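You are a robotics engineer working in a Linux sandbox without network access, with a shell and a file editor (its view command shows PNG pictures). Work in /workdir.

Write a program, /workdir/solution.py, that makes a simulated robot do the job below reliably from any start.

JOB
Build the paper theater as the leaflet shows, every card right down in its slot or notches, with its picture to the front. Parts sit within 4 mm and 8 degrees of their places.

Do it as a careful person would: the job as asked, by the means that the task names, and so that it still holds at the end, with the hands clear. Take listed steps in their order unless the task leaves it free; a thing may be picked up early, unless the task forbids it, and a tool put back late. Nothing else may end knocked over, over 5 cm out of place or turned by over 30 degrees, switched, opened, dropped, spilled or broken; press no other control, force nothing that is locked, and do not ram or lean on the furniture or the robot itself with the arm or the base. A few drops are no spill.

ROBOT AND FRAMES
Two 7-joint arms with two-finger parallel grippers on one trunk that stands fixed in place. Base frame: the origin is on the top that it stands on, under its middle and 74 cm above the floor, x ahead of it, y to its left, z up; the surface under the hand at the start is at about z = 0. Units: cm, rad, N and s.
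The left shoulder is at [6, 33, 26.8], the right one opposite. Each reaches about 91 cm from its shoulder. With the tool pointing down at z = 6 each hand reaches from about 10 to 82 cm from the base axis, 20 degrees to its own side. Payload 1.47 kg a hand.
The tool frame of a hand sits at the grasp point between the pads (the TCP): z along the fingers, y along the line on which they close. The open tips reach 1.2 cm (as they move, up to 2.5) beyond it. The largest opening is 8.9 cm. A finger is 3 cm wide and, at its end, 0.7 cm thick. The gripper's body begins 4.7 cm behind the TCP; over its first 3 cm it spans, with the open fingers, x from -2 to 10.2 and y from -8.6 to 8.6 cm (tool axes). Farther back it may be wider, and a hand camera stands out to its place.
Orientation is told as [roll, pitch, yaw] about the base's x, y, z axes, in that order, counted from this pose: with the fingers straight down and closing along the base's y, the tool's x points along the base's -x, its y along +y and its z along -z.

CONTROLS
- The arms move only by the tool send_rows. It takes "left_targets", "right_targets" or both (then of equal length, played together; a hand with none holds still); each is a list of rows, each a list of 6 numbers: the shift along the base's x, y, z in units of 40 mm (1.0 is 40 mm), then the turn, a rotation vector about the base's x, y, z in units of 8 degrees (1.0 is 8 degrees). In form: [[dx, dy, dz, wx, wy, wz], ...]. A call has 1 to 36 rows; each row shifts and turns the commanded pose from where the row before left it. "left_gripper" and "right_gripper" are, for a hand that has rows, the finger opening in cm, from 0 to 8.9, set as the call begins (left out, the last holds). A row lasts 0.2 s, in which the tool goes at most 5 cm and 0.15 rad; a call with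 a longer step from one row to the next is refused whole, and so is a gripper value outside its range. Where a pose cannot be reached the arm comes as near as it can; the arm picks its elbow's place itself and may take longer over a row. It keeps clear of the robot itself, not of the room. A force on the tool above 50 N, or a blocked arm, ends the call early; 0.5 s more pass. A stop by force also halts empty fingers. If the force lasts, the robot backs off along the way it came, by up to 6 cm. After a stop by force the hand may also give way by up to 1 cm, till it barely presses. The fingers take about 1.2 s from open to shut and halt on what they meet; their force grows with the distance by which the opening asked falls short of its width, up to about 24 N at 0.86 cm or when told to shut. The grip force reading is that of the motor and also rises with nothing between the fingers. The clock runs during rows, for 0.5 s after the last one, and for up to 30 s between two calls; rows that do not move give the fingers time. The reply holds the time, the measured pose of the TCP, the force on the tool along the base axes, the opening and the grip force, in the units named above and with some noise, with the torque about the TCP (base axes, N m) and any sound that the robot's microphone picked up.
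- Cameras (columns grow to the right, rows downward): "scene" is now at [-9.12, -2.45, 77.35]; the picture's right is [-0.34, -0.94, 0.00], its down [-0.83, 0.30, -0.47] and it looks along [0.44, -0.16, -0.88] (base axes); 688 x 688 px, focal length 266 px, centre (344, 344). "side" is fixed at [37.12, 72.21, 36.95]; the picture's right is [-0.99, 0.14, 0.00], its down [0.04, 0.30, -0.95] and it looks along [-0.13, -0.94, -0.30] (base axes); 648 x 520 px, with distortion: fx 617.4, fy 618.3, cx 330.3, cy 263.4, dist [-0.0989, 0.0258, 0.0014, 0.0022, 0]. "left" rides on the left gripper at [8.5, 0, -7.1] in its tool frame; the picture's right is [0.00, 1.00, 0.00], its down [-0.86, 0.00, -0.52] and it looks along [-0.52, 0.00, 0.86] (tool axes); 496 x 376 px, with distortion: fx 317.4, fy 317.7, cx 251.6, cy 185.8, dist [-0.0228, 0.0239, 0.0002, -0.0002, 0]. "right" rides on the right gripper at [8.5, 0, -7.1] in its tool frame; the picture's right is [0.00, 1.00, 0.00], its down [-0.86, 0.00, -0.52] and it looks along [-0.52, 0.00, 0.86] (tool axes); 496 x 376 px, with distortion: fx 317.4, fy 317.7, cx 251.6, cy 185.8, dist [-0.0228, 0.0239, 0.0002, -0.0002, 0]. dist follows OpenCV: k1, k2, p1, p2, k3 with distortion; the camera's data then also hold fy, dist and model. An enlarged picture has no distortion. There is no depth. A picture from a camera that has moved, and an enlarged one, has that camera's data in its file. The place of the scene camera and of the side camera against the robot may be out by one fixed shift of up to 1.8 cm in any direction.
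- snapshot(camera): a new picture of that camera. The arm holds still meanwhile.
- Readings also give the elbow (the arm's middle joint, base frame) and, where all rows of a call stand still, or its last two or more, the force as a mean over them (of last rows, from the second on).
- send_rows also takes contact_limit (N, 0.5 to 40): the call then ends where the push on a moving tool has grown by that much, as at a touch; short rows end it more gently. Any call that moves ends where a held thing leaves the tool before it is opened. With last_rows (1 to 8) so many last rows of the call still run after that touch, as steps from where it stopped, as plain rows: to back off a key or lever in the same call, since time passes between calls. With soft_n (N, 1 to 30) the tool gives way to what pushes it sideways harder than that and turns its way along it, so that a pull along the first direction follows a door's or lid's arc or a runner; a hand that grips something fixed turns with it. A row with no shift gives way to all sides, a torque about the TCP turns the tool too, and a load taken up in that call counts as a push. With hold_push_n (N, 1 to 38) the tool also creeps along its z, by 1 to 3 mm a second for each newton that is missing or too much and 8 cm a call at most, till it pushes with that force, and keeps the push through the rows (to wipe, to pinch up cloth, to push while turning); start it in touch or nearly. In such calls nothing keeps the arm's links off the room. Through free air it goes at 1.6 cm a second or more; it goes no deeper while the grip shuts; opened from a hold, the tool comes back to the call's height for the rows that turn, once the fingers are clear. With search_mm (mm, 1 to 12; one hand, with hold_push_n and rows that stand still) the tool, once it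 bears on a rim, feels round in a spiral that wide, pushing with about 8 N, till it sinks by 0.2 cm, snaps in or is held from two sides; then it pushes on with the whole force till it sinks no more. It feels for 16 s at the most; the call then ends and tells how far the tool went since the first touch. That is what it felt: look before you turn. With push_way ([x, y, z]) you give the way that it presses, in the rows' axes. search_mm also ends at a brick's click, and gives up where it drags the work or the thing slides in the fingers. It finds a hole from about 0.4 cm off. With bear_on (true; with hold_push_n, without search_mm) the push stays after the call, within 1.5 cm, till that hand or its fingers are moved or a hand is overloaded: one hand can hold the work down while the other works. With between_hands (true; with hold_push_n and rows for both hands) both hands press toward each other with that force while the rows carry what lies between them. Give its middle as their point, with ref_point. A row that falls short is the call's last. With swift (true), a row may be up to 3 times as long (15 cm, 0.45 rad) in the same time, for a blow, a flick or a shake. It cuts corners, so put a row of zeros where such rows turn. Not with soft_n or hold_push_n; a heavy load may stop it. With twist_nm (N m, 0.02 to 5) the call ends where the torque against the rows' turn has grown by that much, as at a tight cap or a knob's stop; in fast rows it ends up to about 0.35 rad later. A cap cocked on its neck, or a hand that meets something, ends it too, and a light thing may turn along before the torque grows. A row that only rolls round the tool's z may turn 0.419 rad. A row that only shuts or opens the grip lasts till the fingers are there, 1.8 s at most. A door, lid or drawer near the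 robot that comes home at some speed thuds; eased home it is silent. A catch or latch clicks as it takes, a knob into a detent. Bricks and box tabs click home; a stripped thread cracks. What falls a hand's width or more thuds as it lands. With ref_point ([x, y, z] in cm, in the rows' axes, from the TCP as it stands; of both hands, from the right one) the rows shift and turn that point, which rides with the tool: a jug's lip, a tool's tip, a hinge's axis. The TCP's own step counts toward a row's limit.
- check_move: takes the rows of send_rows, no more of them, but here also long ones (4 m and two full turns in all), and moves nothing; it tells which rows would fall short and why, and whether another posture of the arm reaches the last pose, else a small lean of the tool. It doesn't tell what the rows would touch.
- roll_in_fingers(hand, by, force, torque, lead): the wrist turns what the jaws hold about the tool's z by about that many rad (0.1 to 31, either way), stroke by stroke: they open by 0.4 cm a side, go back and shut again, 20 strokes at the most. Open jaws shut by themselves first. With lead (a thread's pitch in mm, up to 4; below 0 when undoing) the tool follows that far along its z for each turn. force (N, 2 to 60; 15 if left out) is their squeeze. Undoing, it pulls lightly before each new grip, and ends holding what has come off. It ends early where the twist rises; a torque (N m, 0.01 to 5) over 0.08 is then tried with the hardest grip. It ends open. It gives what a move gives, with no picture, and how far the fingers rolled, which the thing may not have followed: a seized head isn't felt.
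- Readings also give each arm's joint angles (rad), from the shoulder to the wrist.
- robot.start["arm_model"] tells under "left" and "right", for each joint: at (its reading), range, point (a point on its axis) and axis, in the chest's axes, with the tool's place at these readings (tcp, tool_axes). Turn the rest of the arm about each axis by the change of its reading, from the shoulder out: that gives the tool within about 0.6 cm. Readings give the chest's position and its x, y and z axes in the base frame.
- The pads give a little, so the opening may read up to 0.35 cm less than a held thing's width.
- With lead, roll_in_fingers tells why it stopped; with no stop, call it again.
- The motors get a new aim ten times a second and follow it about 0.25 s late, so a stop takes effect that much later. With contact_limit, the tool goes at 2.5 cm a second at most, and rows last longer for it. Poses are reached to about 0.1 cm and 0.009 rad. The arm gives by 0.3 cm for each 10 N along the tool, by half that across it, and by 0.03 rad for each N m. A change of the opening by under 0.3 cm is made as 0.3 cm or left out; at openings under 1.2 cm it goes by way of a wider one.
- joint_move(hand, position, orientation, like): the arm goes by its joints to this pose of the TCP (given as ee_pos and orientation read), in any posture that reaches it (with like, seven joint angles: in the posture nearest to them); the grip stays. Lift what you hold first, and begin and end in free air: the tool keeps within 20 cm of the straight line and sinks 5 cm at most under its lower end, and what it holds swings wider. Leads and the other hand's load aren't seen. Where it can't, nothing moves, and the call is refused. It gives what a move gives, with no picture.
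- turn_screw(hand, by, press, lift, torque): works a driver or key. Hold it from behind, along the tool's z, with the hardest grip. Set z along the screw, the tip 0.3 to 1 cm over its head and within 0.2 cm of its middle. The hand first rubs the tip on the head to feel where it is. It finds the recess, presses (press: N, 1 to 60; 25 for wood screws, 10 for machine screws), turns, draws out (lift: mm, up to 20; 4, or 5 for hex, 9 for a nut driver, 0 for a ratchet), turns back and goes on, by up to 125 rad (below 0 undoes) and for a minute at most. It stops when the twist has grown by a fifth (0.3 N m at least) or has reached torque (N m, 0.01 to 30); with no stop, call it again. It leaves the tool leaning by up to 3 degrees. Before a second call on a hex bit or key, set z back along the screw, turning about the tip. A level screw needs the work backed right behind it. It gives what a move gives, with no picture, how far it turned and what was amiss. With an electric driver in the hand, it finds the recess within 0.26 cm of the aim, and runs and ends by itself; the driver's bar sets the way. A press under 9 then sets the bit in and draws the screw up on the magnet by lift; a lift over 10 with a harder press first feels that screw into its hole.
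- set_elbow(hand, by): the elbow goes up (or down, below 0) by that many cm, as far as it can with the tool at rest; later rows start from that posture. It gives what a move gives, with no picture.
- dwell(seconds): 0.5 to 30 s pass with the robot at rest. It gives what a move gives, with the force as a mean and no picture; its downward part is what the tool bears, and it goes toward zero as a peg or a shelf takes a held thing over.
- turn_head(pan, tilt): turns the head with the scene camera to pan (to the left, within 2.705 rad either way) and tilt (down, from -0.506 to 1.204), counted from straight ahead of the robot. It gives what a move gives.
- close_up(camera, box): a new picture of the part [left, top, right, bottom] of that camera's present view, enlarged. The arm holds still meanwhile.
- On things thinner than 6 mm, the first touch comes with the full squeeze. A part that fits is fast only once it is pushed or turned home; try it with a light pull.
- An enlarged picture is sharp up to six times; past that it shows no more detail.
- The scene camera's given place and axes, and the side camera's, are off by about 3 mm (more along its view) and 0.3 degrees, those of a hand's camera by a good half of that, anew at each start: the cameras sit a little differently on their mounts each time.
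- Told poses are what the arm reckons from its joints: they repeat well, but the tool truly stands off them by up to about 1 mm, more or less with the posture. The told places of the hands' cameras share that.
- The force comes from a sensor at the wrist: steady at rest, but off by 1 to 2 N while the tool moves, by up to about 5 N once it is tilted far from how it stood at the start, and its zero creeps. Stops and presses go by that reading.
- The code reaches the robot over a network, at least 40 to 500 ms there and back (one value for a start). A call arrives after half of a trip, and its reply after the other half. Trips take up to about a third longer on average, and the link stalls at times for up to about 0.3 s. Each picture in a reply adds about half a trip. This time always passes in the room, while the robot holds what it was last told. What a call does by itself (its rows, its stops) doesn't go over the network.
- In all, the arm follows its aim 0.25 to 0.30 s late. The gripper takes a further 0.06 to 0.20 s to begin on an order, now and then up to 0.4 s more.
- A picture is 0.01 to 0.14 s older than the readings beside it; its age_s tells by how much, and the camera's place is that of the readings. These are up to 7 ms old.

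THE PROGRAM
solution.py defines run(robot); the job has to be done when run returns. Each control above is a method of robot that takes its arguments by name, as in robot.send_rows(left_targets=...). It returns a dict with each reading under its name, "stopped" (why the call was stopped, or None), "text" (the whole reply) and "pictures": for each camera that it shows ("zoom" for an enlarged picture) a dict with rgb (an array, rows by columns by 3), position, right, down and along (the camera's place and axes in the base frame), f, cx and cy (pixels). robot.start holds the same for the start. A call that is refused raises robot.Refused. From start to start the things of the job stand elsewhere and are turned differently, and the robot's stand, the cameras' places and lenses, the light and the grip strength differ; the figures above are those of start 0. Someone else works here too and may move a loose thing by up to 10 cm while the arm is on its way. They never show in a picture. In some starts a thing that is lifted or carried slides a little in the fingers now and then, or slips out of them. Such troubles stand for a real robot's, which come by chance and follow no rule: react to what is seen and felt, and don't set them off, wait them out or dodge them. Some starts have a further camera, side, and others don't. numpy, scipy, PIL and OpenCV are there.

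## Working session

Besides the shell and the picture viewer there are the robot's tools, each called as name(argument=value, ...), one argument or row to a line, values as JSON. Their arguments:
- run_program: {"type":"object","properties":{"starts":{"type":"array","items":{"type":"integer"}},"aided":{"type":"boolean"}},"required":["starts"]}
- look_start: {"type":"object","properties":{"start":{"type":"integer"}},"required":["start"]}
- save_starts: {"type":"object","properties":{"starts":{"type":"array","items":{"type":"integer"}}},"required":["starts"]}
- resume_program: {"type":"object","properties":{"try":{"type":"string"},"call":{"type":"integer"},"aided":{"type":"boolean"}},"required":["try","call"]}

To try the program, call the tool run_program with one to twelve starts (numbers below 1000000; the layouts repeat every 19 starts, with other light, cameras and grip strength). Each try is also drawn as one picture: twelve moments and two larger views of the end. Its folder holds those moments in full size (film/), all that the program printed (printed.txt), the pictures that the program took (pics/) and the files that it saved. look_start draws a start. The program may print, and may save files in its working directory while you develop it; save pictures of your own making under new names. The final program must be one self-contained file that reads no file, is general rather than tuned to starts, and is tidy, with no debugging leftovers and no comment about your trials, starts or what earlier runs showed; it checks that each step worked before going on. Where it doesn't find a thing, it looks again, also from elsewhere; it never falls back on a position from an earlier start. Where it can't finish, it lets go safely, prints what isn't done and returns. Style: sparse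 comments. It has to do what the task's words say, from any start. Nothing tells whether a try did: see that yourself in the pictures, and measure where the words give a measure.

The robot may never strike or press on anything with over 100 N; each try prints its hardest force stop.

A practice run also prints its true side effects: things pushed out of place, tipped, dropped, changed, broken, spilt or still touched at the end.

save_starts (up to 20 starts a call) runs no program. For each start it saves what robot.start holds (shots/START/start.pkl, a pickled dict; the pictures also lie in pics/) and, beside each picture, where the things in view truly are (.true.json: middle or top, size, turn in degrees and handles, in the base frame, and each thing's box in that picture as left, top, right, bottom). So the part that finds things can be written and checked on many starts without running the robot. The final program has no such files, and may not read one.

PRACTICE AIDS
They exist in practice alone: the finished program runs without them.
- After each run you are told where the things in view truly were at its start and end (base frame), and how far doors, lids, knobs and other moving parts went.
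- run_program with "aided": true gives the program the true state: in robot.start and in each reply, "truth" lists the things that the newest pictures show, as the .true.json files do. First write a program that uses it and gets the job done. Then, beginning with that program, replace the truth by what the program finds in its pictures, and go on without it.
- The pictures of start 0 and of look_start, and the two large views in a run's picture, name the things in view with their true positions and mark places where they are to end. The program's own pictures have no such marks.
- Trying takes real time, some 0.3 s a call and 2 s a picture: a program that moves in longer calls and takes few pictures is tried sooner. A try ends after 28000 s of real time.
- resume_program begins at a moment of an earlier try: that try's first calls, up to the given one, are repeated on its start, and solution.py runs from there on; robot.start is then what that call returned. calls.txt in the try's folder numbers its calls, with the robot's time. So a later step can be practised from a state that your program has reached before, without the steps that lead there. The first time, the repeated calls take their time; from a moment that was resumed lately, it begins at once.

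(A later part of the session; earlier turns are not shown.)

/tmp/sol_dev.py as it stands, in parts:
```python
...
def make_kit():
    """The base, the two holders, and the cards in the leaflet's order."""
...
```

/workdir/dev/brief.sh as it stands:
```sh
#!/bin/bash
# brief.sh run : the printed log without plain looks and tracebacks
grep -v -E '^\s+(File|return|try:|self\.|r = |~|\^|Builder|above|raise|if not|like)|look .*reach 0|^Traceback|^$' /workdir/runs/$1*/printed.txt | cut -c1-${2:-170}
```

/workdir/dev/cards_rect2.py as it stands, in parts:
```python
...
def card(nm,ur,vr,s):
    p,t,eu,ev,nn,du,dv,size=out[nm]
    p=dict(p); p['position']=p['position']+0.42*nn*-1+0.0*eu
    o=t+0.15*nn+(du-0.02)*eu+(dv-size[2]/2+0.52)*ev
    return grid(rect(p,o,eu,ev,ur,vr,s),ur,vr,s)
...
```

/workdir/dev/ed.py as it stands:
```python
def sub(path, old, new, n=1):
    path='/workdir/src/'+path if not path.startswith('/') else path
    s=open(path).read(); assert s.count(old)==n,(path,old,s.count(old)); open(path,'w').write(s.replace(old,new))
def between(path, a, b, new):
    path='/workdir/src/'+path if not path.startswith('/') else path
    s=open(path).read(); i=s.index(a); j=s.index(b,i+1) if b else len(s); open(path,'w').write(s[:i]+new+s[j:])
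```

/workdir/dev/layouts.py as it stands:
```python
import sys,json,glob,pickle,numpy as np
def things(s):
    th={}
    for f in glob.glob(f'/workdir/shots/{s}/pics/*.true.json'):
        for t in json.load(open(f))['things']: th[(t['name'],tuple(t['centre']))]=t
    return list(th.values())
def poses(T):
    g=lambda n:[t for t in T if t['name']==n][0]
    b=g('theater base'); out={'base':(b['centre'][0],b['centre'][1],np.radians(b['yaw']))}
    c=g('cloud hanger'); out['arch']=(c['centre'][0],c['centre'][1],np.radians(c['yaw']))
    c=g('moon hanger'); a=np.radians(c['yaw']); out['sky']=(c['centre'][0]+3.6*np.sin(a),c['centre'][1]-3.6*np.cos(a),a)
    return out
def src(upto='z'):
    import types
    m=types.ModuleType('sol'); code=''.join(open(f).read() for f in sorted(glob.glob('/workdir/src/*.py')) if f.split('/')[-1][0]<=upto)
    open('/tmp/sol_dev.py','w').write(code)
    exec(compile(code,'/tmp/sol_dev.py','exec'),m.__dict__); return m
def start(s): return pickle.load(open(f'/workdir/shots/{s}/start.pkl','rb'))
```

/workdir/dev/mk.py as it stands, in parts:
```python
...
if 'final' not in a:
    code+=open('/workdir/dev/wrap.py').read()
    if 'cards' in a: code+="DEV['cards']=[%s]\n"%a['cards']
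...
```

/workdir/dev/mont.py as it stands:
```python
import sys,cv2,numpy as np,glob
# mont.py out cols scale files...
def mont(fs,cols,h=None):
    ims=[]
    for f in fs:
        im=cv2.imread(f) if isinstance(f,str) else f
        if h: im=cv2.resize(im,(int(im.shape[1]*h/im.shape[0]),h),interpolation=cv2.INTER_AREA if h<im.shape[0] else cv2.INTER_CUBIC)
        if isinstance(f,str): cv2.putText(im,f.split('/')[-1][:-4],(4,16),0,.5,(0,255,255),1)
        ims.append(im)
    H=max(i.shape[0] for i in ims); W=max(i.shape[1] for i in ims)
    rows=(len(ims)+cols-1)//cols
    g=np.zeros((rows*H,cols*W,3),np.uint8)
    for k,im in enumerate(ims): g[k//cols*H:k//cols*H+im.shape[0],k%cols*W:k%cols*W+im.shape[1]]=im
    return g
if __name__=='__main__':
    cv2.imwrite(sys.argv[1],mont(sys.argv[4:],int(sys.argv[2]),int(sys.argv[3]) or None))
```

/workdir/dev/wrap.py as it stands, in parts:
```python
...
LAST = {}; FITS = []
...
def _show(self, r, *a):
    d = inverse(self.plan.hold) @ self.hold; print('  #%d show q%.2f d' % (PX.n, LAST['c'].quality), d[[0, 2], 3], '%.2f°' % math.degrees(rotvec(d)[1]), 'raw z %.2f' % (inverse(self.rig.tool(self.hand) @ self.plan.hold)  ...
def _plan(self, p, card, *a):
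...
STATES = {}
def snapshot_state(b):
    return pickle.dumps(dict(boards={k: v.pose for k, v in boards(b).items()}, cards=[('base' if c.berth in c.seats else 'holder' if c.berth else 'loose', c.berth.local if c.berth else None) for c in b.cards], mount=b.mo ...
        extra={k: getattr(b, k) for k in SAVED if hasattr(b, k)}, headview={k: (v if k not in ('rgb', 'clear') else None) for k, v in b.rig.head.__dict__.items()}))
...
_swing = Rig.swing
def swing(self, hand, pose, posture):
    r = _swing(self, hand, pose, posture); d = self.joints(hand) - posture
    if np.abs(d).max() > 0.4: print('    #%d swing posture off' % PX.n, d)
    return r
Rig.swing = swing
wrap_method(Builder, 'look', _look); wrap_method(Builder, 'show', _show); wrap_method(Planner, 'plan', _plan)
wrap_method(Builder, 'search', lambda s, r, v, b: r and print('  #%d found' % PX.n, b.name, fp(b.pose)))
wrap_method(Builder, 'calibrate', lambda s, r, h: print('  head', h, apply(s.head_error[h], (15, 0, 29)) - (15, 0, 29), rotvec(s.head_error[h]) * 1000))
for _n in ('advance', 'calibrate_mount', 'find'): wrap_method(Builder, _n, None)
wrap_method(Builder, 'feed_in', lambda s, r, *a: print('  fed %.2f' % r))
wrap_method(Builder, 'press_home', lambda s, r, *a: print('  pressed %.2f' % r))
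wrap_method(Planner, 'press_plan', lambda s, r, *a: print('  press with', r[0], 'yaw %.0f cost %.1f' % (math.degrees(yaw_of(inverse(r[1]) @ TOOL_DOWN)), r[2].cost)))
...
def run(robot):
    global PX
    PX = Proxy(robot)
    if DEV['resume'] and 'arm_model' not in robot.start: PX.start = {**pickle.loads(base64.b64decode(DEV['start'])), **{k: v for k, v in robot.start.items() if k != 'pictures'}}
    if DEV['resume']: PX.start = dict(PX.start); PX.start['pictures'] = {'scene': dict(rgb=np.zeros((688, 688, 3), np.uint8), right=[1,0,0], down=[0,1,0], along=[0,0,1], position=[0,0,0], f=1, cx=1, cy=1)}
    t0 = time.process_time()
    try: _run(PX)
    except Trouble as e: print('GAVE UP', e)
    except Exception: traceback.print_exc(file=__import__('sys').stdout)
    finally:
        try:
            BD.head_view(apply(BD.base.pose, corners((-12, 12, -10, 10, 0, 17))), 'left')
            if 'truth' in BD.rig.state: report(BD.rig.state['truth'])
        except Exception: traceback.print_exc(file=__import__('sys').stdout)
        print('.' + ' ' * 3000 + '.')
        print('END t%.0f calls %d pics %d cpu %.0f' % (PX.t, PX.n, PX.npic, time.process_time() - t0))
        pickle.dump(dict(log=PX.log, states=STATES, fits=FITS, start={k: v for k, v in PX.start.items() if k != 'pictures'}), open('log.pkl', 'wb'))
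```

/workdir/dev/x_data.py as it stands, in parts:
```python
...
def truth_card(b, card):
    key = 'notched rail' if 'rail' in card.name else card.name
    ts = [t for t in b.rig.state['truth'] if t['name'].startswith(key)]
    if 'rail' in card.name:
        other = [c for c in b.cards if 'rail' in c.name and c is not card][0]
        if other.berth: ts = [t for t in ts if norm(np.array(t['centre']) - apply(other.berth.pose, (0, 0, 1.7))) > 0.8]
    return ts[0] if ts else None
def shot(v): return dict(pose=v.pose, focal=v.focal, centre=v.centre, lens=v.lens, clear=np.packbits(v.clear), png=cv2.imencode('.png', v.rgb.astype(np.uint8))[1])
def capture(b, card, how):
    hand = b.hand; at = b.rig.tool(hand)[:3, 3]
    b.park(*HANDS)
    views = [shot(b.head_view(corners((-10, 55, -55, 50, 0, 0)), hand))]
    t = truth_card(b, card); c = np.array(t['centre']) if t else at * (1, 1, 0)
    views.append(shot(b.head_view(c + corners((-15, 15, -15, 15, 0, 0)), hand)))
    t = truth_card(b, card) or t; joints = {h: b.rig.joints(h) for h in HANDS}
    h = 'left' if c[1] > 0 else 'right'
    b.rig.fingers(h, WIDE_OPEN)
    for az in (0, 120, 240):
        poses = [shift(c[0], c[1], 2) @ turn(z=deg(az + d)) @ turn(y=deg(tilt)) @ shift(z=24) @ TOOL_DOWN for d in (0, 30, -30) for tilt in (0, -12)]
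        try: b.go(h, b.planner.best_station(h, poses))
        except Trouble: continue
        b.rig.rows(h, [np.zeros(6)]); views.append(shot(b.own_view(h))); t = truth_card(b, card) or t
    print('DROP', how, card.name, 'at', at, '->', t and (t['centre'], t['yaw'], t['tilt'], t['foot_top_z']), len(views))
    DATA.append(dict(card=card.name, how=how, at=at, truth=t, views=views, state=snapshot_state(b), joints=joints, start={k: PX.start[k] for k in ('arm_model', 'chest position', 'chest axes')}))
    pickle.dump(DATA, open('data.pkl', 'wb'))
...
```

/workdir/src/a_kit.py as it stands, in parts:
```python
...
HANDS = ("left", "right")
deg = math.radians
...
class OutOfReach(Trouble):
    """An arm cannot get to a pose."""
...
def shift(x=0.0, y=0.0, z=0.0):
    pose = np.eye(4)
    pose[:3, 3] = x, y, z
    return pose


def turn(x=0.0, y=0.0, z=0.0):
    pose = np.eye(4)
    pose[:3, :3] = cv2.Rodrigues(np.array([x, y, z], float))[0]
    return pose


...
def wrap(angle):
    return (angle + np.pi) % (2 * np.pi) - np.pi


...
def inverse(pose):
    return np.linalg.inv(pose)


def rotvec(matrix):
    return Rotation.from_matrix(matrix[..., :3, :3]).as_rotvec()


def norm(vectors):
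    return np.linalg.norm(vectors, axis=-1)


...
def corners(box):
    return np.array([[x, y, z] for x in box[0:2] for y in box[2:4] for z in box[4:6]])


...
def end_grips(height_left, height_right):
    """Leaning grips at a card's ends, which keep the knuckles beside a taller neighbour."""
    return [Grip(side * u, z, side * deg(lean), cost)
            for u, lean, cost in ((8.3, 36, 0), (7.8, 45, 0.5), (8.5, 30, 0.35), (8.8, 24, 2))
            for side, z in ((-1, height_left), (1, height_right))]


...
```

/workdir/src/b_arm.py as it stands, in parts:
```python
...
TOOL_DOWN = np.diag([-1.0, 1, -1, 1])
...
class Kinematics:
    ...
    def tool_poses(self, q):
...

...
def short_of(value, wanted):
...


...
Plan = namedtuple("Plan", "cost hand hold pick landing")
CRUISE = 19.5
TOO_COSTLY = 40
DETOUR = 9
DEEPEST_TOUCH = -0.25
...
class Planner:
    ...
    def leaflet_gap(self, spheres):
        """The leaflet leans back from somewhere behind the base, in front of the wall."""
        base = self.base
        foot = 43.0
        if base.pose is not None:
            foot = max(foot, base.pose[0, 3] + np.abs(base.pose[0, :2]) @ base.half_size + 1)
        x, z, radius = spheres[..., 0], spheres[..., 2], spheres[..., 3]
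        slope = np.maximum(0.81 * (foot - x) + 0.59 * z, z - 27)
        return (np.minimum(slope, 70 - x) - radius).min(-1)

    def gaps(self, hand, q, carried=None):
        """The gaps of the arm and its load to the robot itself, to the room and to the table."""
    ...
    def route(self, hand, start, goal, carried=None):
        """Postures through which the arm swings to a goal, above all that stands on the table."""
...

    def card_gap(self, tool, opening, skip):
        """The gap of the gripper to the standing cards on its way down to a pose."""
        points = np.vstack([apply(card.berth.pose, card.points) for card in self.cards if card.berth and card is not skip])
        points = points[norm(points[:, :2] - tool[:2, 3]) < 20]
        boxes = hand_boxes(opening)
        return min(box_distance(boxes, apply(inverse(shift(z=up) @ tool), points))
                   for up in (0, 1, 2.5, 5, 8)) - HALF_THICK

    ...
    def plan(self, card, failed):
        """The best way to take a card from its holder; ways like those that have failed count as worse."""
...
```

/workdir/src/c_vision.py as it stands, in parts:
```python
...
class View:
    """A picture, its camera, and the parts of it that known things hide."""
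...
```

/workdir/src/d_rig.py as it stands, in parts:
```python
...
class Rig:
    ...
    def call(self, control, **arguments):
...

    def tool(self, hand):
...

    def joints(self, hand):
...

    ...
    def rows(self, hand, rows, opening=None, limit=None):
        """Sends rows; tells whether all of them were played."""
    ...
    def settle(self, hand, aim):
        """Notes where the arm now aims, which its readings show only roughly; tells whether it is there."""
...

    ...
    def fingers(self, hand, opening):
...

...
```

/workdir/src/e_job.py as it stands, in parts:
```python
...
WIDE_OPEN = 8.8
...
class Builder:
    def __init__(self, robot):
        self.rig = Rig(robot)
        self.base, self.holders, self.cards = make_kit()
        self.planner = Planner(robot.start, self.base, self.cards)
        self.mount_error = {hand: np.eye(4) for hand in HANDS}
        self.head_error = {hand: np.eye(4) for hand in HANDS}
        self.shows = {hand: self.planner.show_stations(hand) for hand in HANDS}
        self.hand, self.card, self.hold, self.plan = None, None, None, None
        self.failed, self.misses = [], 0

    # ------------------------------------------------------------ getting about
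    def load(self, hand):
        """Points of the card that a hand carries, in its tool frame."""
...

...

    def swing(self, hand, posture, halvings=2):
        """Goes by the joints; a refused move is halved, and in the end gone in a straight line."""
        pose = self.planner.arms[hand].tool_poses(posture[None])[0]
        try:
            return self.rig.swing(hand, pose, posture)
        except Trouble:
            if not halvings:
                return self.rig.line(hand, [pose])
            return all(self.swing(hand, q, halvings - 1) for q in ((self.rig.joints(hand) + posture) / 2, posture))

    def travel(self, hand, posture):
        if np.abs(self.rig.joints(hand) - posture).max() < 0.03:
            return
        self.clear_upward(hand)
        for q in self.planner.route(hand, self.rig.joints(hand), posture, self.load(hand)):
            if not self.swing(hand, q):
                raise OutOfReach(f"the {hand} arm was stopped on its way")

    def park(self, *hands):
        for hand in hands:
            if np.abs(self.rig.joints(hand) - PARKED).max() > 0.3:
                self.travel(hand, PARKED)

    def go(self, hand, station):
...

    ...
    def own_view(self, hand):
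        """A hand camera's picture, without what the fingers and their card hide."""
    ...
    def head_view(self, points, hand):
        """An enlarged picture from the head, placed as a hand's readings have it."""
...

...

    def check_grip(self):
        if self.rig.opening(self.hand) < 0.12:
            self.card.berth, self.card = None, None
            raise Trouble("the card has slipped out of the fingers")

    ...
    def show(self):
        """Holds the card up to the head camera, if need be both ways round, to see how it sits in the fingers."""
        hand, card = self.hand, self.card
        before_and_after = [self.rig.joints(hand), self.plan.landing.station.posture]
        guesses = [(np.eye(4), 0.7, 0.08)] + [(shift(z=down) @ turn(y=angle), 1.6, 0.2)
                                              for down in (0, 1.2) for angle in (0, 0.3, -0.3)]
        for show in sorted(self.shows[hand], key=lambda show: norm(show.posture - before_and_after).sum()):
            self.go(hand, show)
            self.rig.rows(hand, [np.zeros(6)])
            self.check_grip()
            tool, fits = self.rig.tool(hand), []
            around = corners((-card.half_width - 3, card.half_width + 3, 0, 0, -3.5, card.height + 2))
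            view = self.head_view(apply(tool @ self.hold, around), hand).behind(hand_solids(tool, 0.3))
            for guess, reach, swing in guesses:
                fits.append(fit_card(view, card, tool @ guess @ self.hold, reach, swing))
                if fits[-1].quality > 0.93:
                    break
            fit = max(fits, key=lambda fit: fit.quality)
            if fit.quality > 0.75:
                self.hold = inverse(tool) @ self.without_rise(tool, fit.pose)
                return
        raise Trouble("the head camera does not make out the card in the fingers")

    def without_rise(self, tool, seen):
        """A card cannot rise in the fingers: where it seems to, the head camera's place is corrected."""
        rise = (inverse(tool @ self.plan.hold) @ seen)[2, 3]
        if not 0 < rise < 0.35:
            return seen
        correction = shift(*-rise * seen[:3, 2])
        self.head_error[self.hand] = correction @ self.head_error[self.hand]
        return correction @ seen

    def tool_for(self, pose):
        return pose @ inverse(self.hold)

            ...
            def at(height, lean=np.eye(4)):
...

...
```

```bash
cd /workdir && for s in 13 6 18; do echo "=== $s"; dev/brief.sh 017_start$s 150 | grep -E '!|STOP #|DROP|SOUND|SHORT|REFUSED' ; dev/brief.sh 017_start$s | grep show | awk '{printf "%s ", $NF}'; echo; grep TRUTH runs/017_start$s/printed.txt | cut -c1-20; done; dev/brief.sh 017_start8 | sed -n '/== hill/,/#119/p' | head -30; python3 - <<'E'
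import pickle,numpy as np
d=pickle.load(open('runs/017_start4/log.pkl','rb'))
for n,name,k,r in d['log'][420:427]:
    print(n,name,{a:np.round(b,2).tolist() for a,b in k.items() if a in('position','like')},[r.get(x) for x in ('right_ee_pos','right_orientation','right_ft_force','right_joint angles','right_elbow')])
E
grep -o 'leaflet[^}]*' shots/4/pics/000_scene.true.json | head -2; python3 -c "
import json
for t in json.load(open('shots/4/pics/000_scene.true.json'))['things']:
    if 'leaf' in t['name']: print(t)"
```

```text
=== 13
   ! #163 feed_in: Trouble the card does not go in
-0.05 -0.03 -0.06 -0.02 -0.07 -0.12 -0.11 -0.09 -0.12 -0.09 0.11 -0.09 -0.08 
TRUTH bad=0: night 0
=== 6
0.18 -0.01 0.04 -0.04 0.04 -0.13 -0.17 -0.11 -0.09 -0.03 -0.03 -0.07 
TRUTH bad=0: night 0
=== 18
   REFUSED #191 joint_move left [ 1.02 -0.68 -0.19  2.49  0.37  1.51 -0.4 ] it found no way there; nothing moved
-0.11 -0.77 -0.67 -0.13 -0.13 -0.16 -0.12 -0.21 -0.15 -0.38 -0.10 -0.85 
TRUTH bad=0: night -
== hill #67 t110 left cost 8.9 lean 24 u 9.8
  #73 look (23.32 21.37 -106.16°) q1.00 n83 reach 1.5 d(-0.09 0.76 -0.40°)
    #76 line STOP z9.23 err [ 1.14  0.07 -2.55] [ 4.  3. -0.] F [-0.5, 0.1, 0.8] 1.52 5
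  #85 show q0.99 d [ 0.232 -0.107] -2.69° raw z -0.11
    #91 line STOP z2.45 err [-0.01  0.    0.41] [ 0. -0.  0.] F [-0.4, 0.3, -0.4] 0.29 3.5
    #93 line STOP z2.44 err [-0.02 -0.02  0.38] [-1.  2.  0.] F [-0.1, -0.7, -0.1] 0.29 3.5
    #95 line STOP z2.89 err [ 0.03 -0.05  0.88] [ 0. -0.  0.] F [-0.4, 0.4, 0.1] 0.29 3.5
    #97 line STOP z2.90 err [-0.01 -0.07  0.86] [ 0. -0.  0.] F [0.0, -0.1, -0.3] 0.29 3.5
    #99 line STOP z2.90 err [-0.01 -0.04  0.87] [ 0. -0.  0.] F [0.1, 0.4, 0.2] 0.29 3.5
    #101 line STOP z2.42 err [ 0.01 -0.03  0.35] [-1. -0.  1.] F [0.8, -0.4, -0.1] 0.29 3.5
    #103 line STOP z2.88 err [-0.04 -0.02  0.88] [ 1. -0. -0.] F [-0.2, 0.1, -0.1] 0.29 3.5
   ! #104 feed_in: Trouble the card does not go in
  #108 show q0.98 d [ 0.228 -0.095] -2.59° raw z -0.10
    #114 line STOP z2.78 err [0.02 0.01 0.74] [-0. -6. -1.] F [-0.1, 0.2, -0.9] 0.29 3.5
    #116 line STOP z2.39 err [ 0.05 -0.06  0.34] [-2. -6. -1.] F [0.0, -0.6, 0.0] 0.29 3.5
    #118 line STOP z3.64 err [-0.03  0.38  1.57] [ 2. -1. -0.] F [0.1, -0.1, -1.0] 0.29 3.5
   ! #119 feed_in: Trouble the card has slid in the fingers
421 send_rows {} [[27.54, 27.54, 17.62], [0.0, 0.002, -1.82], [0.4, -0.5, -1.0], [1.234, 0.646, -0.009, 1.283, 0.007, 1.211, -0.096], [13.2, -12.4, 46.97]]
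422 send_rows {} [[27.55, 27.49, 22.33], [0.0, 0.0, -1.82], [0.8, -0.2, -0.7], [1.23, 0.628, -0.003, 1.176, 0.002, 1.335, -0.094], [13.2, -12.78, 47.4]]
423 joint_move {'position': [54.49, -33.5, 37.88], 'like': [-0.01, 0.04, -0.0, 1.56, 0.0, 1.54, -0.05]} [[55.06, -7.7, 32.87], [-0.007, -0.002, -2.594], [0.8, -0.2, -1.4], [0.48, 0.265, -0.009, 1.419, 0.01, 1.459, -0.077], [17.3, -27.22, 53.71]]
424 joint_move {'position': [45.48, -49.06, 40.6], 'like': [-0.38, -0.14, -0.0, 1.68, 0.0, 1.6, -0.04]} [[55.03, -16.67, 34.91], [0.052, 0.03, -2.678], [-0.2, -0.4, -1.5], [0.401, 0.106, -0.061, 1.576, -0.042, 1.424, -0.119], [13.81, -30.1, 55.38]]
425 joint_move {'position': [15.2, -60.71, 43.31], 'like': [-1.25, -0.55, 0.0, 1.95, 0.0, 1.74, 0.0]} [[15.17, -60.69, 43.32], [-0.002, 0.003, 1.892], [0.7, -0.7, -0.6], [-1.206, -0.553, -0.028, 1.951, -0.014, 1.74, 0.017], [2.01, -22.8, 54.49]]
426 close_up {} [None, None, None, None, None]
427 close_up {} [None, None, None, None, None]
```

```bash
cd /workdir && grep -v '^\.' runs/017_start13/printed.txt | cut -c1-140 | awk '/== /{p=0} /== pine|== cott/{p=1} p' | head -60; grep -c 'line STOP' runs/017_start*/printed.txt
```

```text
== pine tree #129 t284 left cost 8.8 lean 0 u -0.0
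  #135 look (21.36 -13.96 -94.83°) q1.00 n120 reach 0 d(-0.00 0.02 -0.11°)
  #137 look (21.35 -14.00 -94.82°) q0.90 n115 reach 0 d(0.04 -0.01 0.01°)
  #144 show q1.00 d [-0.229 -0.06 ] 0.02° raw z -0.06
  #147 look (21.00 13.10 -38.91°) q1.00 n157 reach 0 d(0.03 0.00 0.01°)
  #149 look (21.03 13.09 -39.00°) q1.00 n129 reach 0 d(0.03 0.01 -0.09°)
    #150 line STOP z1.97 err [-0.02  0.02  0.57] [ 3.  0. -1.] F [-0.7, 0.0, 0.0] 0.28 8
    #152 line STOP z2.02 err [ 0.02 -0.01  0.61] [ 2.  0. -1.] F [-0.8, -0.2, 0.2] 0.28 8
    #154 line STOP z2.07 err [0.07 0.01 0.67] [ 0. -2. -1.] F [-0.3, -0.2, -0.4] 0.28 8
    #156 line STOP z2.09 err [ 0.09 -0.01  0.68] [ 0.  0. -1.] F [-0.4, -0.1, 0.1] 0.28 8
    #158 line STOP z2.08 err [-0.   -0.04  0.68] [ 0.  0. -1.] F [-0.4, -0.1, 0.4] 0.28 8
    #160 line STOP z2.11 err [ 0.05 -0.03  0.7 ] [ 0.  0. -1.] F [-0.5, -0.2, 0.2] 0.28 8
    #162 line STOP z2.11 err [ 0.05 -0.03  0.72] [ 0.  0. -1.] F [-0.3, -0.4, -0.4] 0.28 8
   ! #163 feed_in: Trouble the card does not go in
  #167 show q0.98 d [-0.233 -0.015] -0.00° raw z -0.02
  #170 look (21.03 13.09 -38.98°) q1.00 n154 reach 0 d(0.00 -0.01 0.02°)
  #172 look (21.06 13.08 -39.02°) q1.00 n129 reach 0 d(0.03 0.02 -0.04°)
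    #173 line STOP z1.98 err [-0.04  0.03  0.58] [ 2.  2. -1.] F [-0.8, 0.2, 0.2] 0.28 8
    #175 line STOP z2.03 err [ 0.03 -0.05  0.63] [ 2. -0. -1.] F [-0.5, -0.3, 0.3] 0.28 8
    #177 line STOP z2.14 err [ 0.03 -0.02  0.75] [ 2. -0. -1.] F [-0.4, -0.5, 0.1] 0.28 8
    #179 line STOP z2.14 err [-0.02 -0.05  0.74] [ 2. -2. -1.] F [-0.2, -0.2, -0.3] 0.28 8
    #181 line ok   z1.39 err [-0.05  0.01 -0.01] [ 2. -0. -1.] F [0.0, 0.1, -0.1] 0.28 8
  fed -0.01
  press with left yaw 90 cost 0.7
  #187 look (21.04 13.01 -39.01°) q1.00 n153 reach 0 d(0.03 -0.07 0.01°)
    #189 line STOP z12.38 err [ 0.01 -0.06 -0.53] [ 0.  2. -2.] F [-0.3, -0.5, 0.3] 0.0 4
  pressed -0.07
== cottage #191 t440 left cost 3.2 lean -0 u 0.0
  #194 look (38.07 40.90 -104.66°) q1.00 n164 reach 0 d(-0.07 0.02 -0.06°)
  #196 look (38.07 40.98 -104.64°) q1.00 n137 reach 0 d(-0.08 -0.03 0.02°)
  #203 show q0.96 d [ 0.227 -0.073] 0.23° raw z -0.07
  #206 look (21.04 13.11 -39.09°) q1.00 n181 reach 0 d(-0.07 0.08 -0.07°)
  #208 look (20.99 13.14 -39.10°) q1.00 n131 reach 0 d(-0.05 -0.01 -0.01°)
    #209 line ok   z1.85 err [0.12 0.   0.2 ] [-1. -5.  3.] F [0.7, -0.3, 3.4] 0.28 8
  fed 0.20
  press with left yaw -90 cost 0.0
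  #215 look (20.99 13.10 -39.18°) q1.00 n162 reach 0 d(0.03 -0.04 -0.09°)
    #217 line STOP z10.84 err [ 0.02  0.01 -0.59] [0. 0. 2.] F [-0.7, 0.2, 0.4] 0.0 4
  pressed -0.01
runs/017_start13/printed.txt:43
runs/017_start18/printed.txt:6
runs/017_start3/printed.txt:9
runs/017_start4/printed.txt:19
runs/017_start6/printed.txt:14
runs/017_start8/printed.txt:12
```

```bash
cd /workdir && ls -la runs/017_start3/*.pkl && cat > dev/ds.py <<'E'
import sys,glob,pickle,cv2,numpy as np
sys.path.insert(0,'/workdir/dev')
from layouts import *
from mont import mont
np.set_printoptions(precision=2,suppress=True,linewidth=220)
def samples(pattern='*'):
    out=[]
    for f in sorted(glob.glob(f'/workdir/runs/{pattern}/data.pkl')):
        for i,d in enumerate(pickle.load(open(f,'rb'))): d['id']=f.split('/')[-2]+':%d'%i; out.append(d)
    return out
def rgb(v): return cv2.imdecode(v['png'],1)
def view(S,v):
    im=rgb(v); w=S.View(dict(rgb=im,right=[1,0,0],down=[0,1,0],along=[0,0,1],position=[0,0,0],f=1,cx=1,cy=1))
    w.pose,w.focal,w.centre,w.lens=v['pose'],v['focal'],v['centre'],v['lens']; w.clear=np.unpackbits(v['clear'])[:w.clear.size].reshape(w.clear.shape); return w
def world(S,d):
    base,H,C=S.make_kit(); st=pickle.loads(d['state']); B=dict(base=base,sky=H[0],arch=H[1])
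    for k,v in st['boards'].items(): B[k].pose=v
    for c,(bo,pl) in zip(C,st['cards']): c.berth=None if bo=='loose' else min(c.seats+c.rests,key=lambda s:np.abs(s.local-pl).sum())
    return base,H,C,[c for c in C if c.name==d['card']][0]
if __name__=='__main__':
    D=samples(sys.argv[1]); ims=[]
    for d in D:
        print(d['id'],d['card'],d['truth'] and {k:d['truth'][k] for k in ('centre','yaw','tilt','foot_top_z')})
        vs=[cv2.resize(rgb(v)[:,:,::-1],(380,380) if i<2 else (380,288),interpolation=cv2.INTER_AREA) for i,v in enumerate(d['views'])]
        ims+=vs+[np.zeros((9,9,3),np.uint8)]*(5-len(vs))
    cv2.imwrite('/tmp/m.png',mont(ims,5))
E
python3 dev/ds.py '017*'
```

```text
-rw-r--r-- 1 agent agent 6133009 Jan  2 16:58 runs/017_start3/data.pkl
-rw-r--r-- 1 agent agent 7850803 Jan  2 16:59 runs/017_start3/log.pkl
017_start3:0 toadstool {'centre': [21.2, -2.7, 0.2], 'yaw': -157.0, 'tilt': 90, 'foot_top_z': [0.0, 0.3]}
017_start3:1 right rail {'centre': [29.0, -23.8, 2.2], 'yaw': -97.0, 'tilt': 0, 'foot_top_z': [0.5, 3.9]}
017_start3:2 moon hanger {'centre': [33.5, -30.3, 2.9], 'yaw': -72.0, 'tilt': 90, 'foot_top_z': [0.7, 5.0]}
017_start4:0 cloud hanger {'centre': [27.5, 27.8, 3.4], 'yaw': -104.0, 'tilt': 4, 'foot_top_z': [0.5, 6.2]}
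```

View /tmp/m.png

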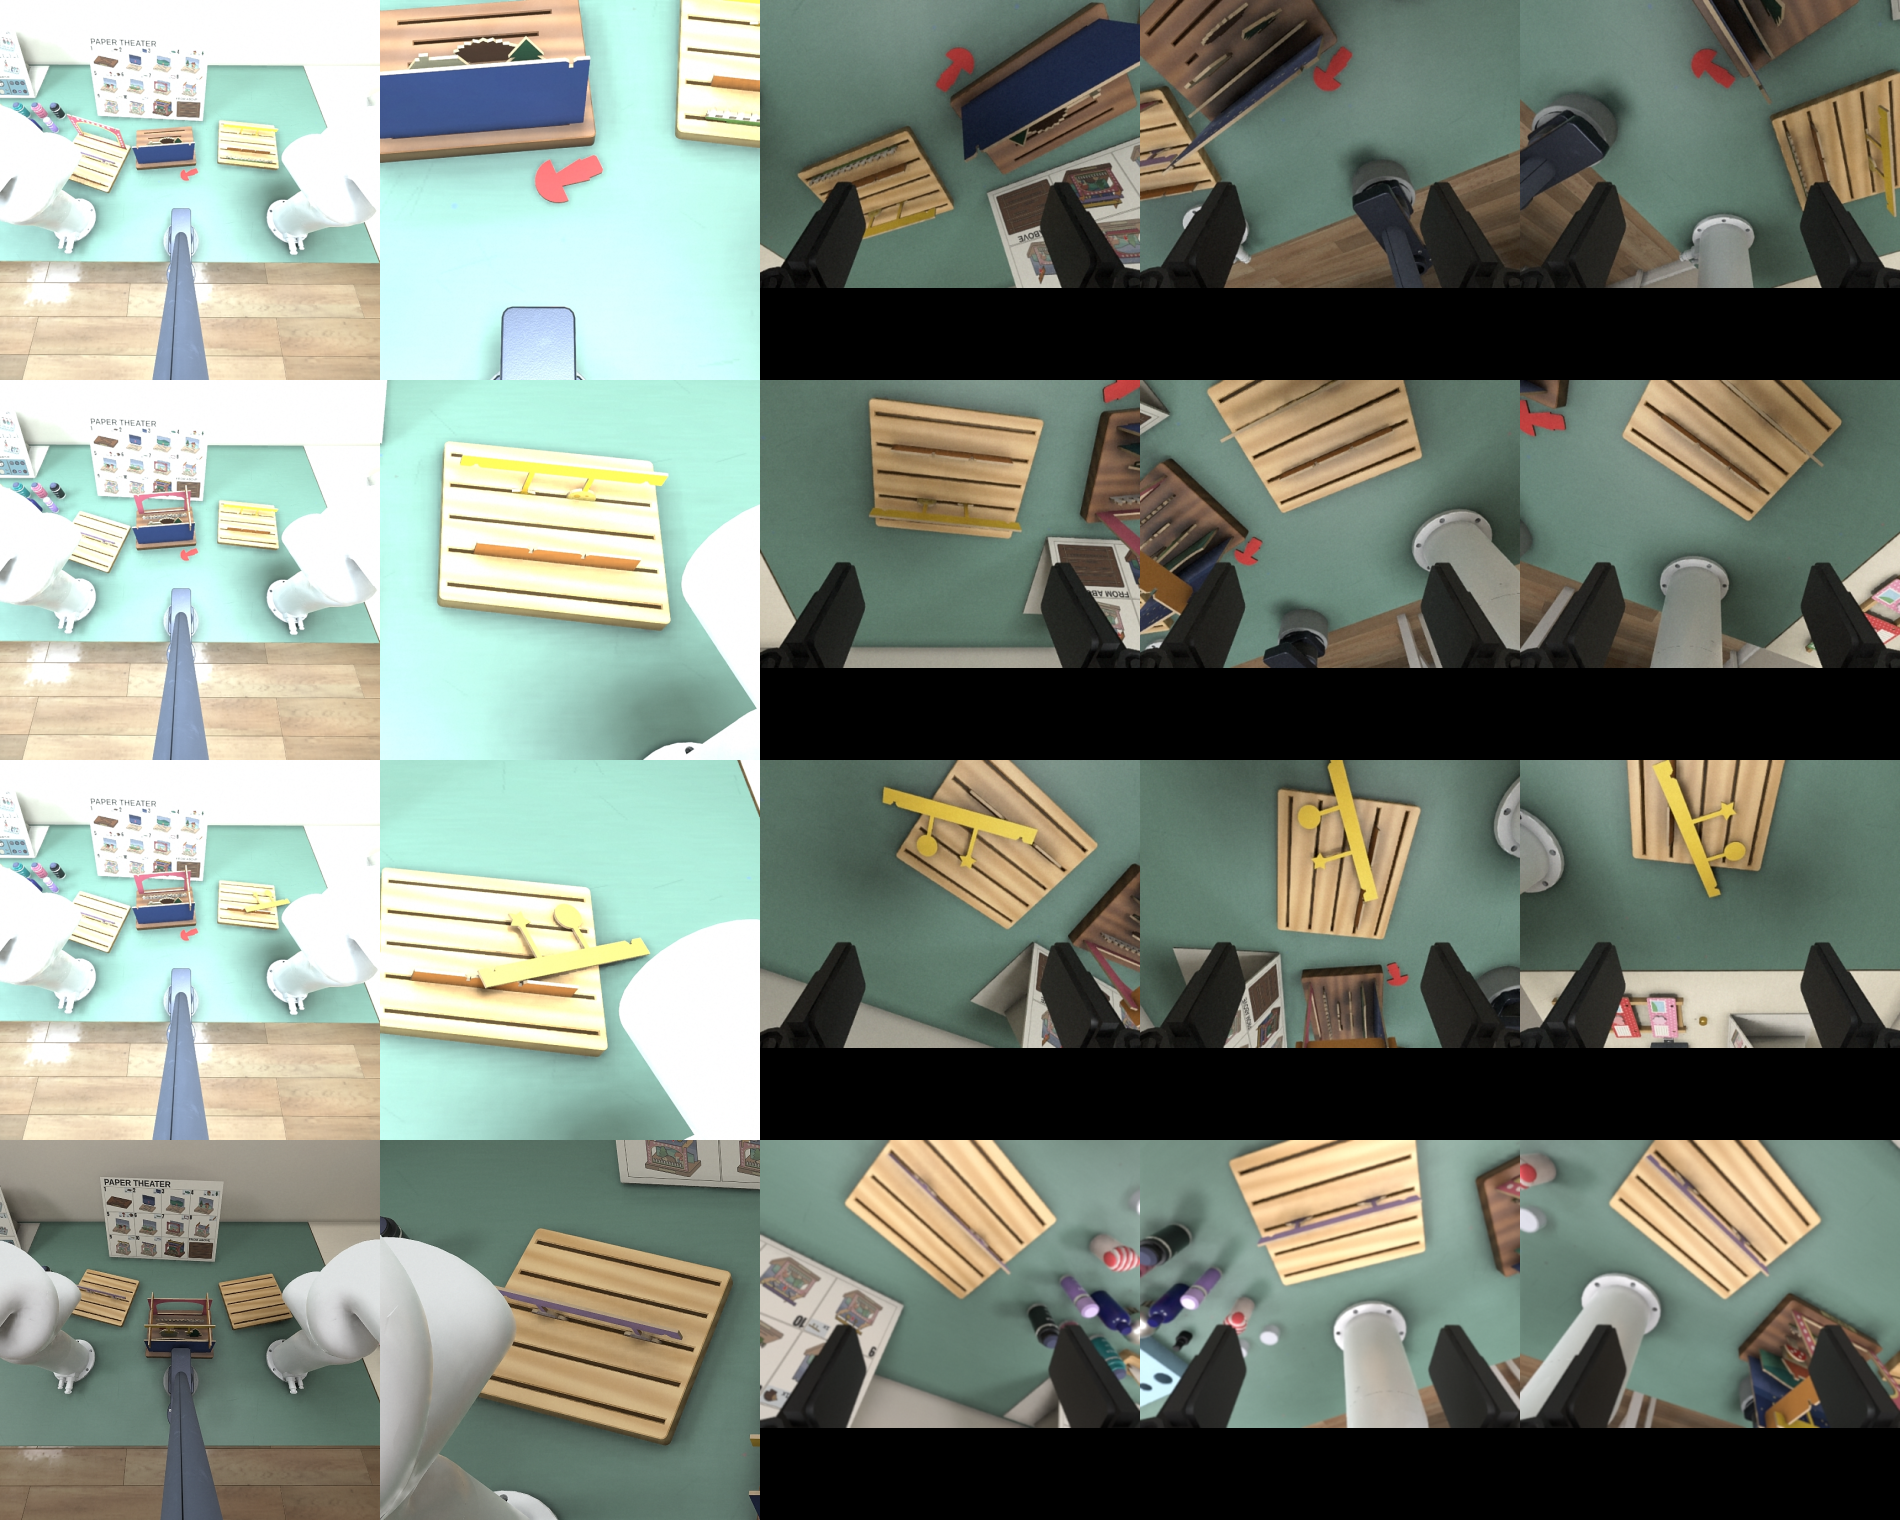

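```bash
cd /workdir && export OMP_NUM_THREADS=1 OPENBLAS_NUM_THREADS=1 && python3 - <<'E'
import sys; sys.path.insert(0,'dev')
from ed import *
sub('a_kit.py',', (8.5, 30, 0.35), (8.8, 24, 2))',', (8.5, 30, 0.35))')
sub('b_arm.py','np.minimum(slope, 70 - x)','np.minimum(slope, WALL - x)')
sub('b_arm.py','CRUISE = 19.5\n','CRUISE = 19.5\nWALL = 62\n')
sub('b_arm.py','''    def card_gap(self''','''    def view_station(self, hand, target, bearing):
        """A station from which a hand's camera looks at a point, slanting down along about this bearing."""
        stations = []
        for cost, swerve, slant in ((0, 0, 15), (1, 25, 15), (1, -25, 15), (1.5, 0, 0), (3, 30, 0), (3, -30, 0)):
            pose = shift(*target) @ turn(z=bearing + deg(swerve)) @ turn(y=-deg(slant)) @ TOOL_DOWN @ shift(4.5, 0, -22.5)
            station = self.station(hand, shift(z=short_of(pose[2, 3], CRUISE + 2)) @ pose)
            stations.append(station._replace(cost=station.cost + cost))
            if station.cost < 1:
                break
        return min(stations, key=by_cost)

    def card_gap(self''')
between('e_job.py','    def without_rise','    def tool_for','''    def unbiased(self, tool, seen):
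        """A card does not rise or creep level in the fingers: where it seems to, the head camera's place is corrected."""
        off = inverse(tool @ self.plan.hold) @ seen
        aside, _, rise = off[:3, 3]
        if max(abs(aside), abs(rise)) > 0.35 or norm(rotvec(off)) > 0.012:
            return seen
        correction = shift(*-seen[:3, :3] @ (0.6 * aside, 0, max(rise, 0)))
        self.head_error[self.hand] = correction @ self.head_error[self.hand]
        return correction @ seen

''')
sub('e_job.py','self.without_rise(','self.unbiased(')
between('d_rig.py','    def swing(self','    def snapshot','''    def swing(self, hand, pose, posture):
        """Goes by the joints; tells whether it got there unhindered."""
        angles = Rotation.from_matrix((pose @ TOOL_DOWN)[:3, :3]).as_euler("xyz")
        reply = self.call("joint_move", hand=hand, position=pose[:3, 3].tolist(), orientation=angles.tolist(),
                          like=posture.tolist())
        return self.settle(hand, pose) and not reply["stopped"]

    def felt_a_drop(self):
        return "left the tool" in (self.state.get("stopped") or "")

''')
between('e_job.py','    def travel(self','    def park','''    def travel(self, hand, posture):
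        if np.abs(self.rig.joints(hand) - posture).max() < 0.03:
            return
        self.clear_upward(hand)
        for q in self.planner.route(hand, self.rig.joints(hand), posture, self.load(hand)):
            arrived = self.swing(hand, q)
            if self.load(hand) is not None:
                self.check_grip()
            if not (arrived or self.rig.felt_a_drop() and self.swing(hand, q)):
                raise OutOfReach(f"the {hand} arm was stopped on its way")

''')
sub('e_job.py','''    def check_grip(self):
        if self.rig''','''    def check_grip(self):
        self.last_held = self.rig.tool(self.hand)[:3, 3]
        if self.rig''')
sub('e_job.py','''        self.failed, self.misses = [], 0
''','''        self.failed, self.misses, self.last_held = [], 0, None
''')
W='/workdir/dev/wrap.py'
sub(W,"'raw z %.2f' % (inverse(self.rig.tool(self.hand) @ self.plan.hold) @ LAST['c'].pose)[2, 3])","'raw', np.round((inverse(self.rig.tool(self.hand) @ self.plan.hold) @ LAST['c'].pose)[[0, 2], 3], 2))")
sub(W,"print('.' + ' ' * 3000 + '.')","print('.' + '\\n' * 3000 + '.')")
sub('/workdir/dev/brief.sh',"|^$'","|^$|^\\.$'")
between('/workdir/dev/x_data.py','def capture','    print(\'DROP\'','''def capture(b, card, how):
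    hand = b.hand; at = b.last_held; aim = np.r_[at[:2], 2]
    b.park(*HANDS)
    views = [shot(b.head_view(corners((-10, 55, -55, 50, 0, 0)), hand))]
    t = truth_card(b, card)
    views.append(shot(b.head_view(aim + corners((-20, 20, -20, 20, 0, 0)), hand)))
    t = truth_card(b, card) or t; joints = {h: b.rig.joints(h) for h in HANDS}
    h = 'left' if aim[1] > 0 else 'right'
    b.rig.fingers(h, WIDE_OPEN)
    for k, az in enumerate((0, 90, 180, 270, 315, 200, 60)):
        st = b.planner.view_station(h, np.array(t['centre']) if t and k > 3 else aim, deg(az))
        if st.cost > TOO_COSTLY: print('no view', az); continue
        try: b.go(h, st)
        except Trouble: continue
        b.rig.rows(h, [np.zeros(6)]); views.append(dict(shot(b.own_view(h)), k=k)); t = truth_card(b, card) or t
''')
open('/workdir/dev/x_drop.py','w').write('''
RNG = np.random.default_rng()
def let_slip(b, toward=None):
    h = b.hand; row = np.zeros(6)
    if toward is not None:
        way = toward[:3, 3] - b.rig.tool(h)[:3, 3]; row[:3] = way / max(norm(way), 8) * RNG.uniform(1, 3.5) / 4
    b.rig.rows(h, [row] * 3, 0.62); b.rig.aim[h] = b.rig.tool(h)
    b.rig.rows(h, [np.zeros(6)] * 3); b.rig.fingers(h, 0)
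    b.check_grip()
def maybe_drop(b, stage, posture=None):
    if b.card is None or DROPS.get(b.card.name, (None,))[0] != stage: return
    _, f = DROPS.pop(b.card.name); h = b.hand; print('  HARNESS drop', stage, '%.2f' % f)
    if stage == 'lift':
        lowest = b.planner.gaps(h, b.rig.joints(h)[None], b.load(h))[2][0]
        b.rig.rise(h, (CRUISE - lowest) * (0.45 + 0.55 * f)); return let_slip(b)
    q = b.rig.joints(h); arm = b.planner.arms[h]
    _travel(b, h, q + f * (posture - q)); let_slip(b, arm.tool_poses((q + min(f + 0.2, 1) * (posture - q))[None])[0])
_travel, _clear = Builder.travel, Builder.clear_upward
def travel(self, hand, posture):
    if self.load(hand) is not None:
        maybe_drop(self, 'show' if any(s.posture is posture for s in self.shows[hand]) else 'base', posture)
    return _travel(self, hand, posture)
def clear_upward(self, hand):
    if self.load(hand) is not None: maybe_drop(self, 'lift')
    return _clear(self, hand)
Builder.travel, Builder.clear_upward = travel, clear_upward
NAMES = [c.name for c in make_kit()[2]]
def random_drops(names, p=(0.4, 0.3, 0.3)): return {n: (RNG.choice(['lift', 'show', 'base'], p=p), RNG.uniform(0, 1)) for n in names}
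DROPS = {}
''')
open('/tmp/x.py','w').write(open('/workdir/dev/x_data.py').read()+open('/workdir/dev/x_drop.py').read()+'''
_names = list(RNG.choice(NAMES, 6, replace=False, p=np.array([.5,1,1,1,1,1,1,.6,.7,.7,1,1]) / 10.5))
if {'night sky', 'stage arch'} & set(_names): _names += NAMES[8:]
if {'left rail', 'right rail'} & set(_names): _names += NAMES[10:]
DROPS.update(random_drops(set(_names)))
''')
E
python3 dev/t_plan.py 8 4 18 15 | grep -E '^[0-9]|hill|FAIL'; python3 dev/mk.py extra=/tmp/x.py
```

```text
8 8s niR0 piR-0 heR0 toL40 feR0 stL0 leL40 riR0 moR0 clL15 
     hill left cost 9.1 pick 0.1 place 0.0 lean -36 u -9.7 camx 1 gaps 0.79 1.60 RELAY 
     hill right cost 6.3 pick 0.8 place 3.4 lean -0 u 2.4 camx 1 gaps 1.43 -0.11  
4 14s piR-0 heL-0 toL-15 stL0 leL-40 riR-40 moR-0 clR0 
     hill left cost 9.6 pick 0.0 place 0.5 lean -36 u -9.7 camx 1 gaps 0.79 1.60 RELAY 
     hill right cost 6.8 pick 0.0 place 4.7 lean -0 u 2.4 camx 1 gaps 1.43 -0.11  
18 8s niR0 hiR30 piR0 heR-0 toL15 stL0 leL0 riR28 moR0 clL-0 
15 8s niR0 piR-0 heR15 toR0 feR15 stR0 leR0 riR15 moR0 clR0 
     hill right cost 9.1 pick 0.0 place 0.1 lean -36 u -9.7 camx 1 gaps 0.79 0.44 RELAY 
     hill right cost 5.5 pick 0.0 place 3.4 lean 0 u 2.4 camx -1 gaps 1.43 -0.11  
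1597 lines
```

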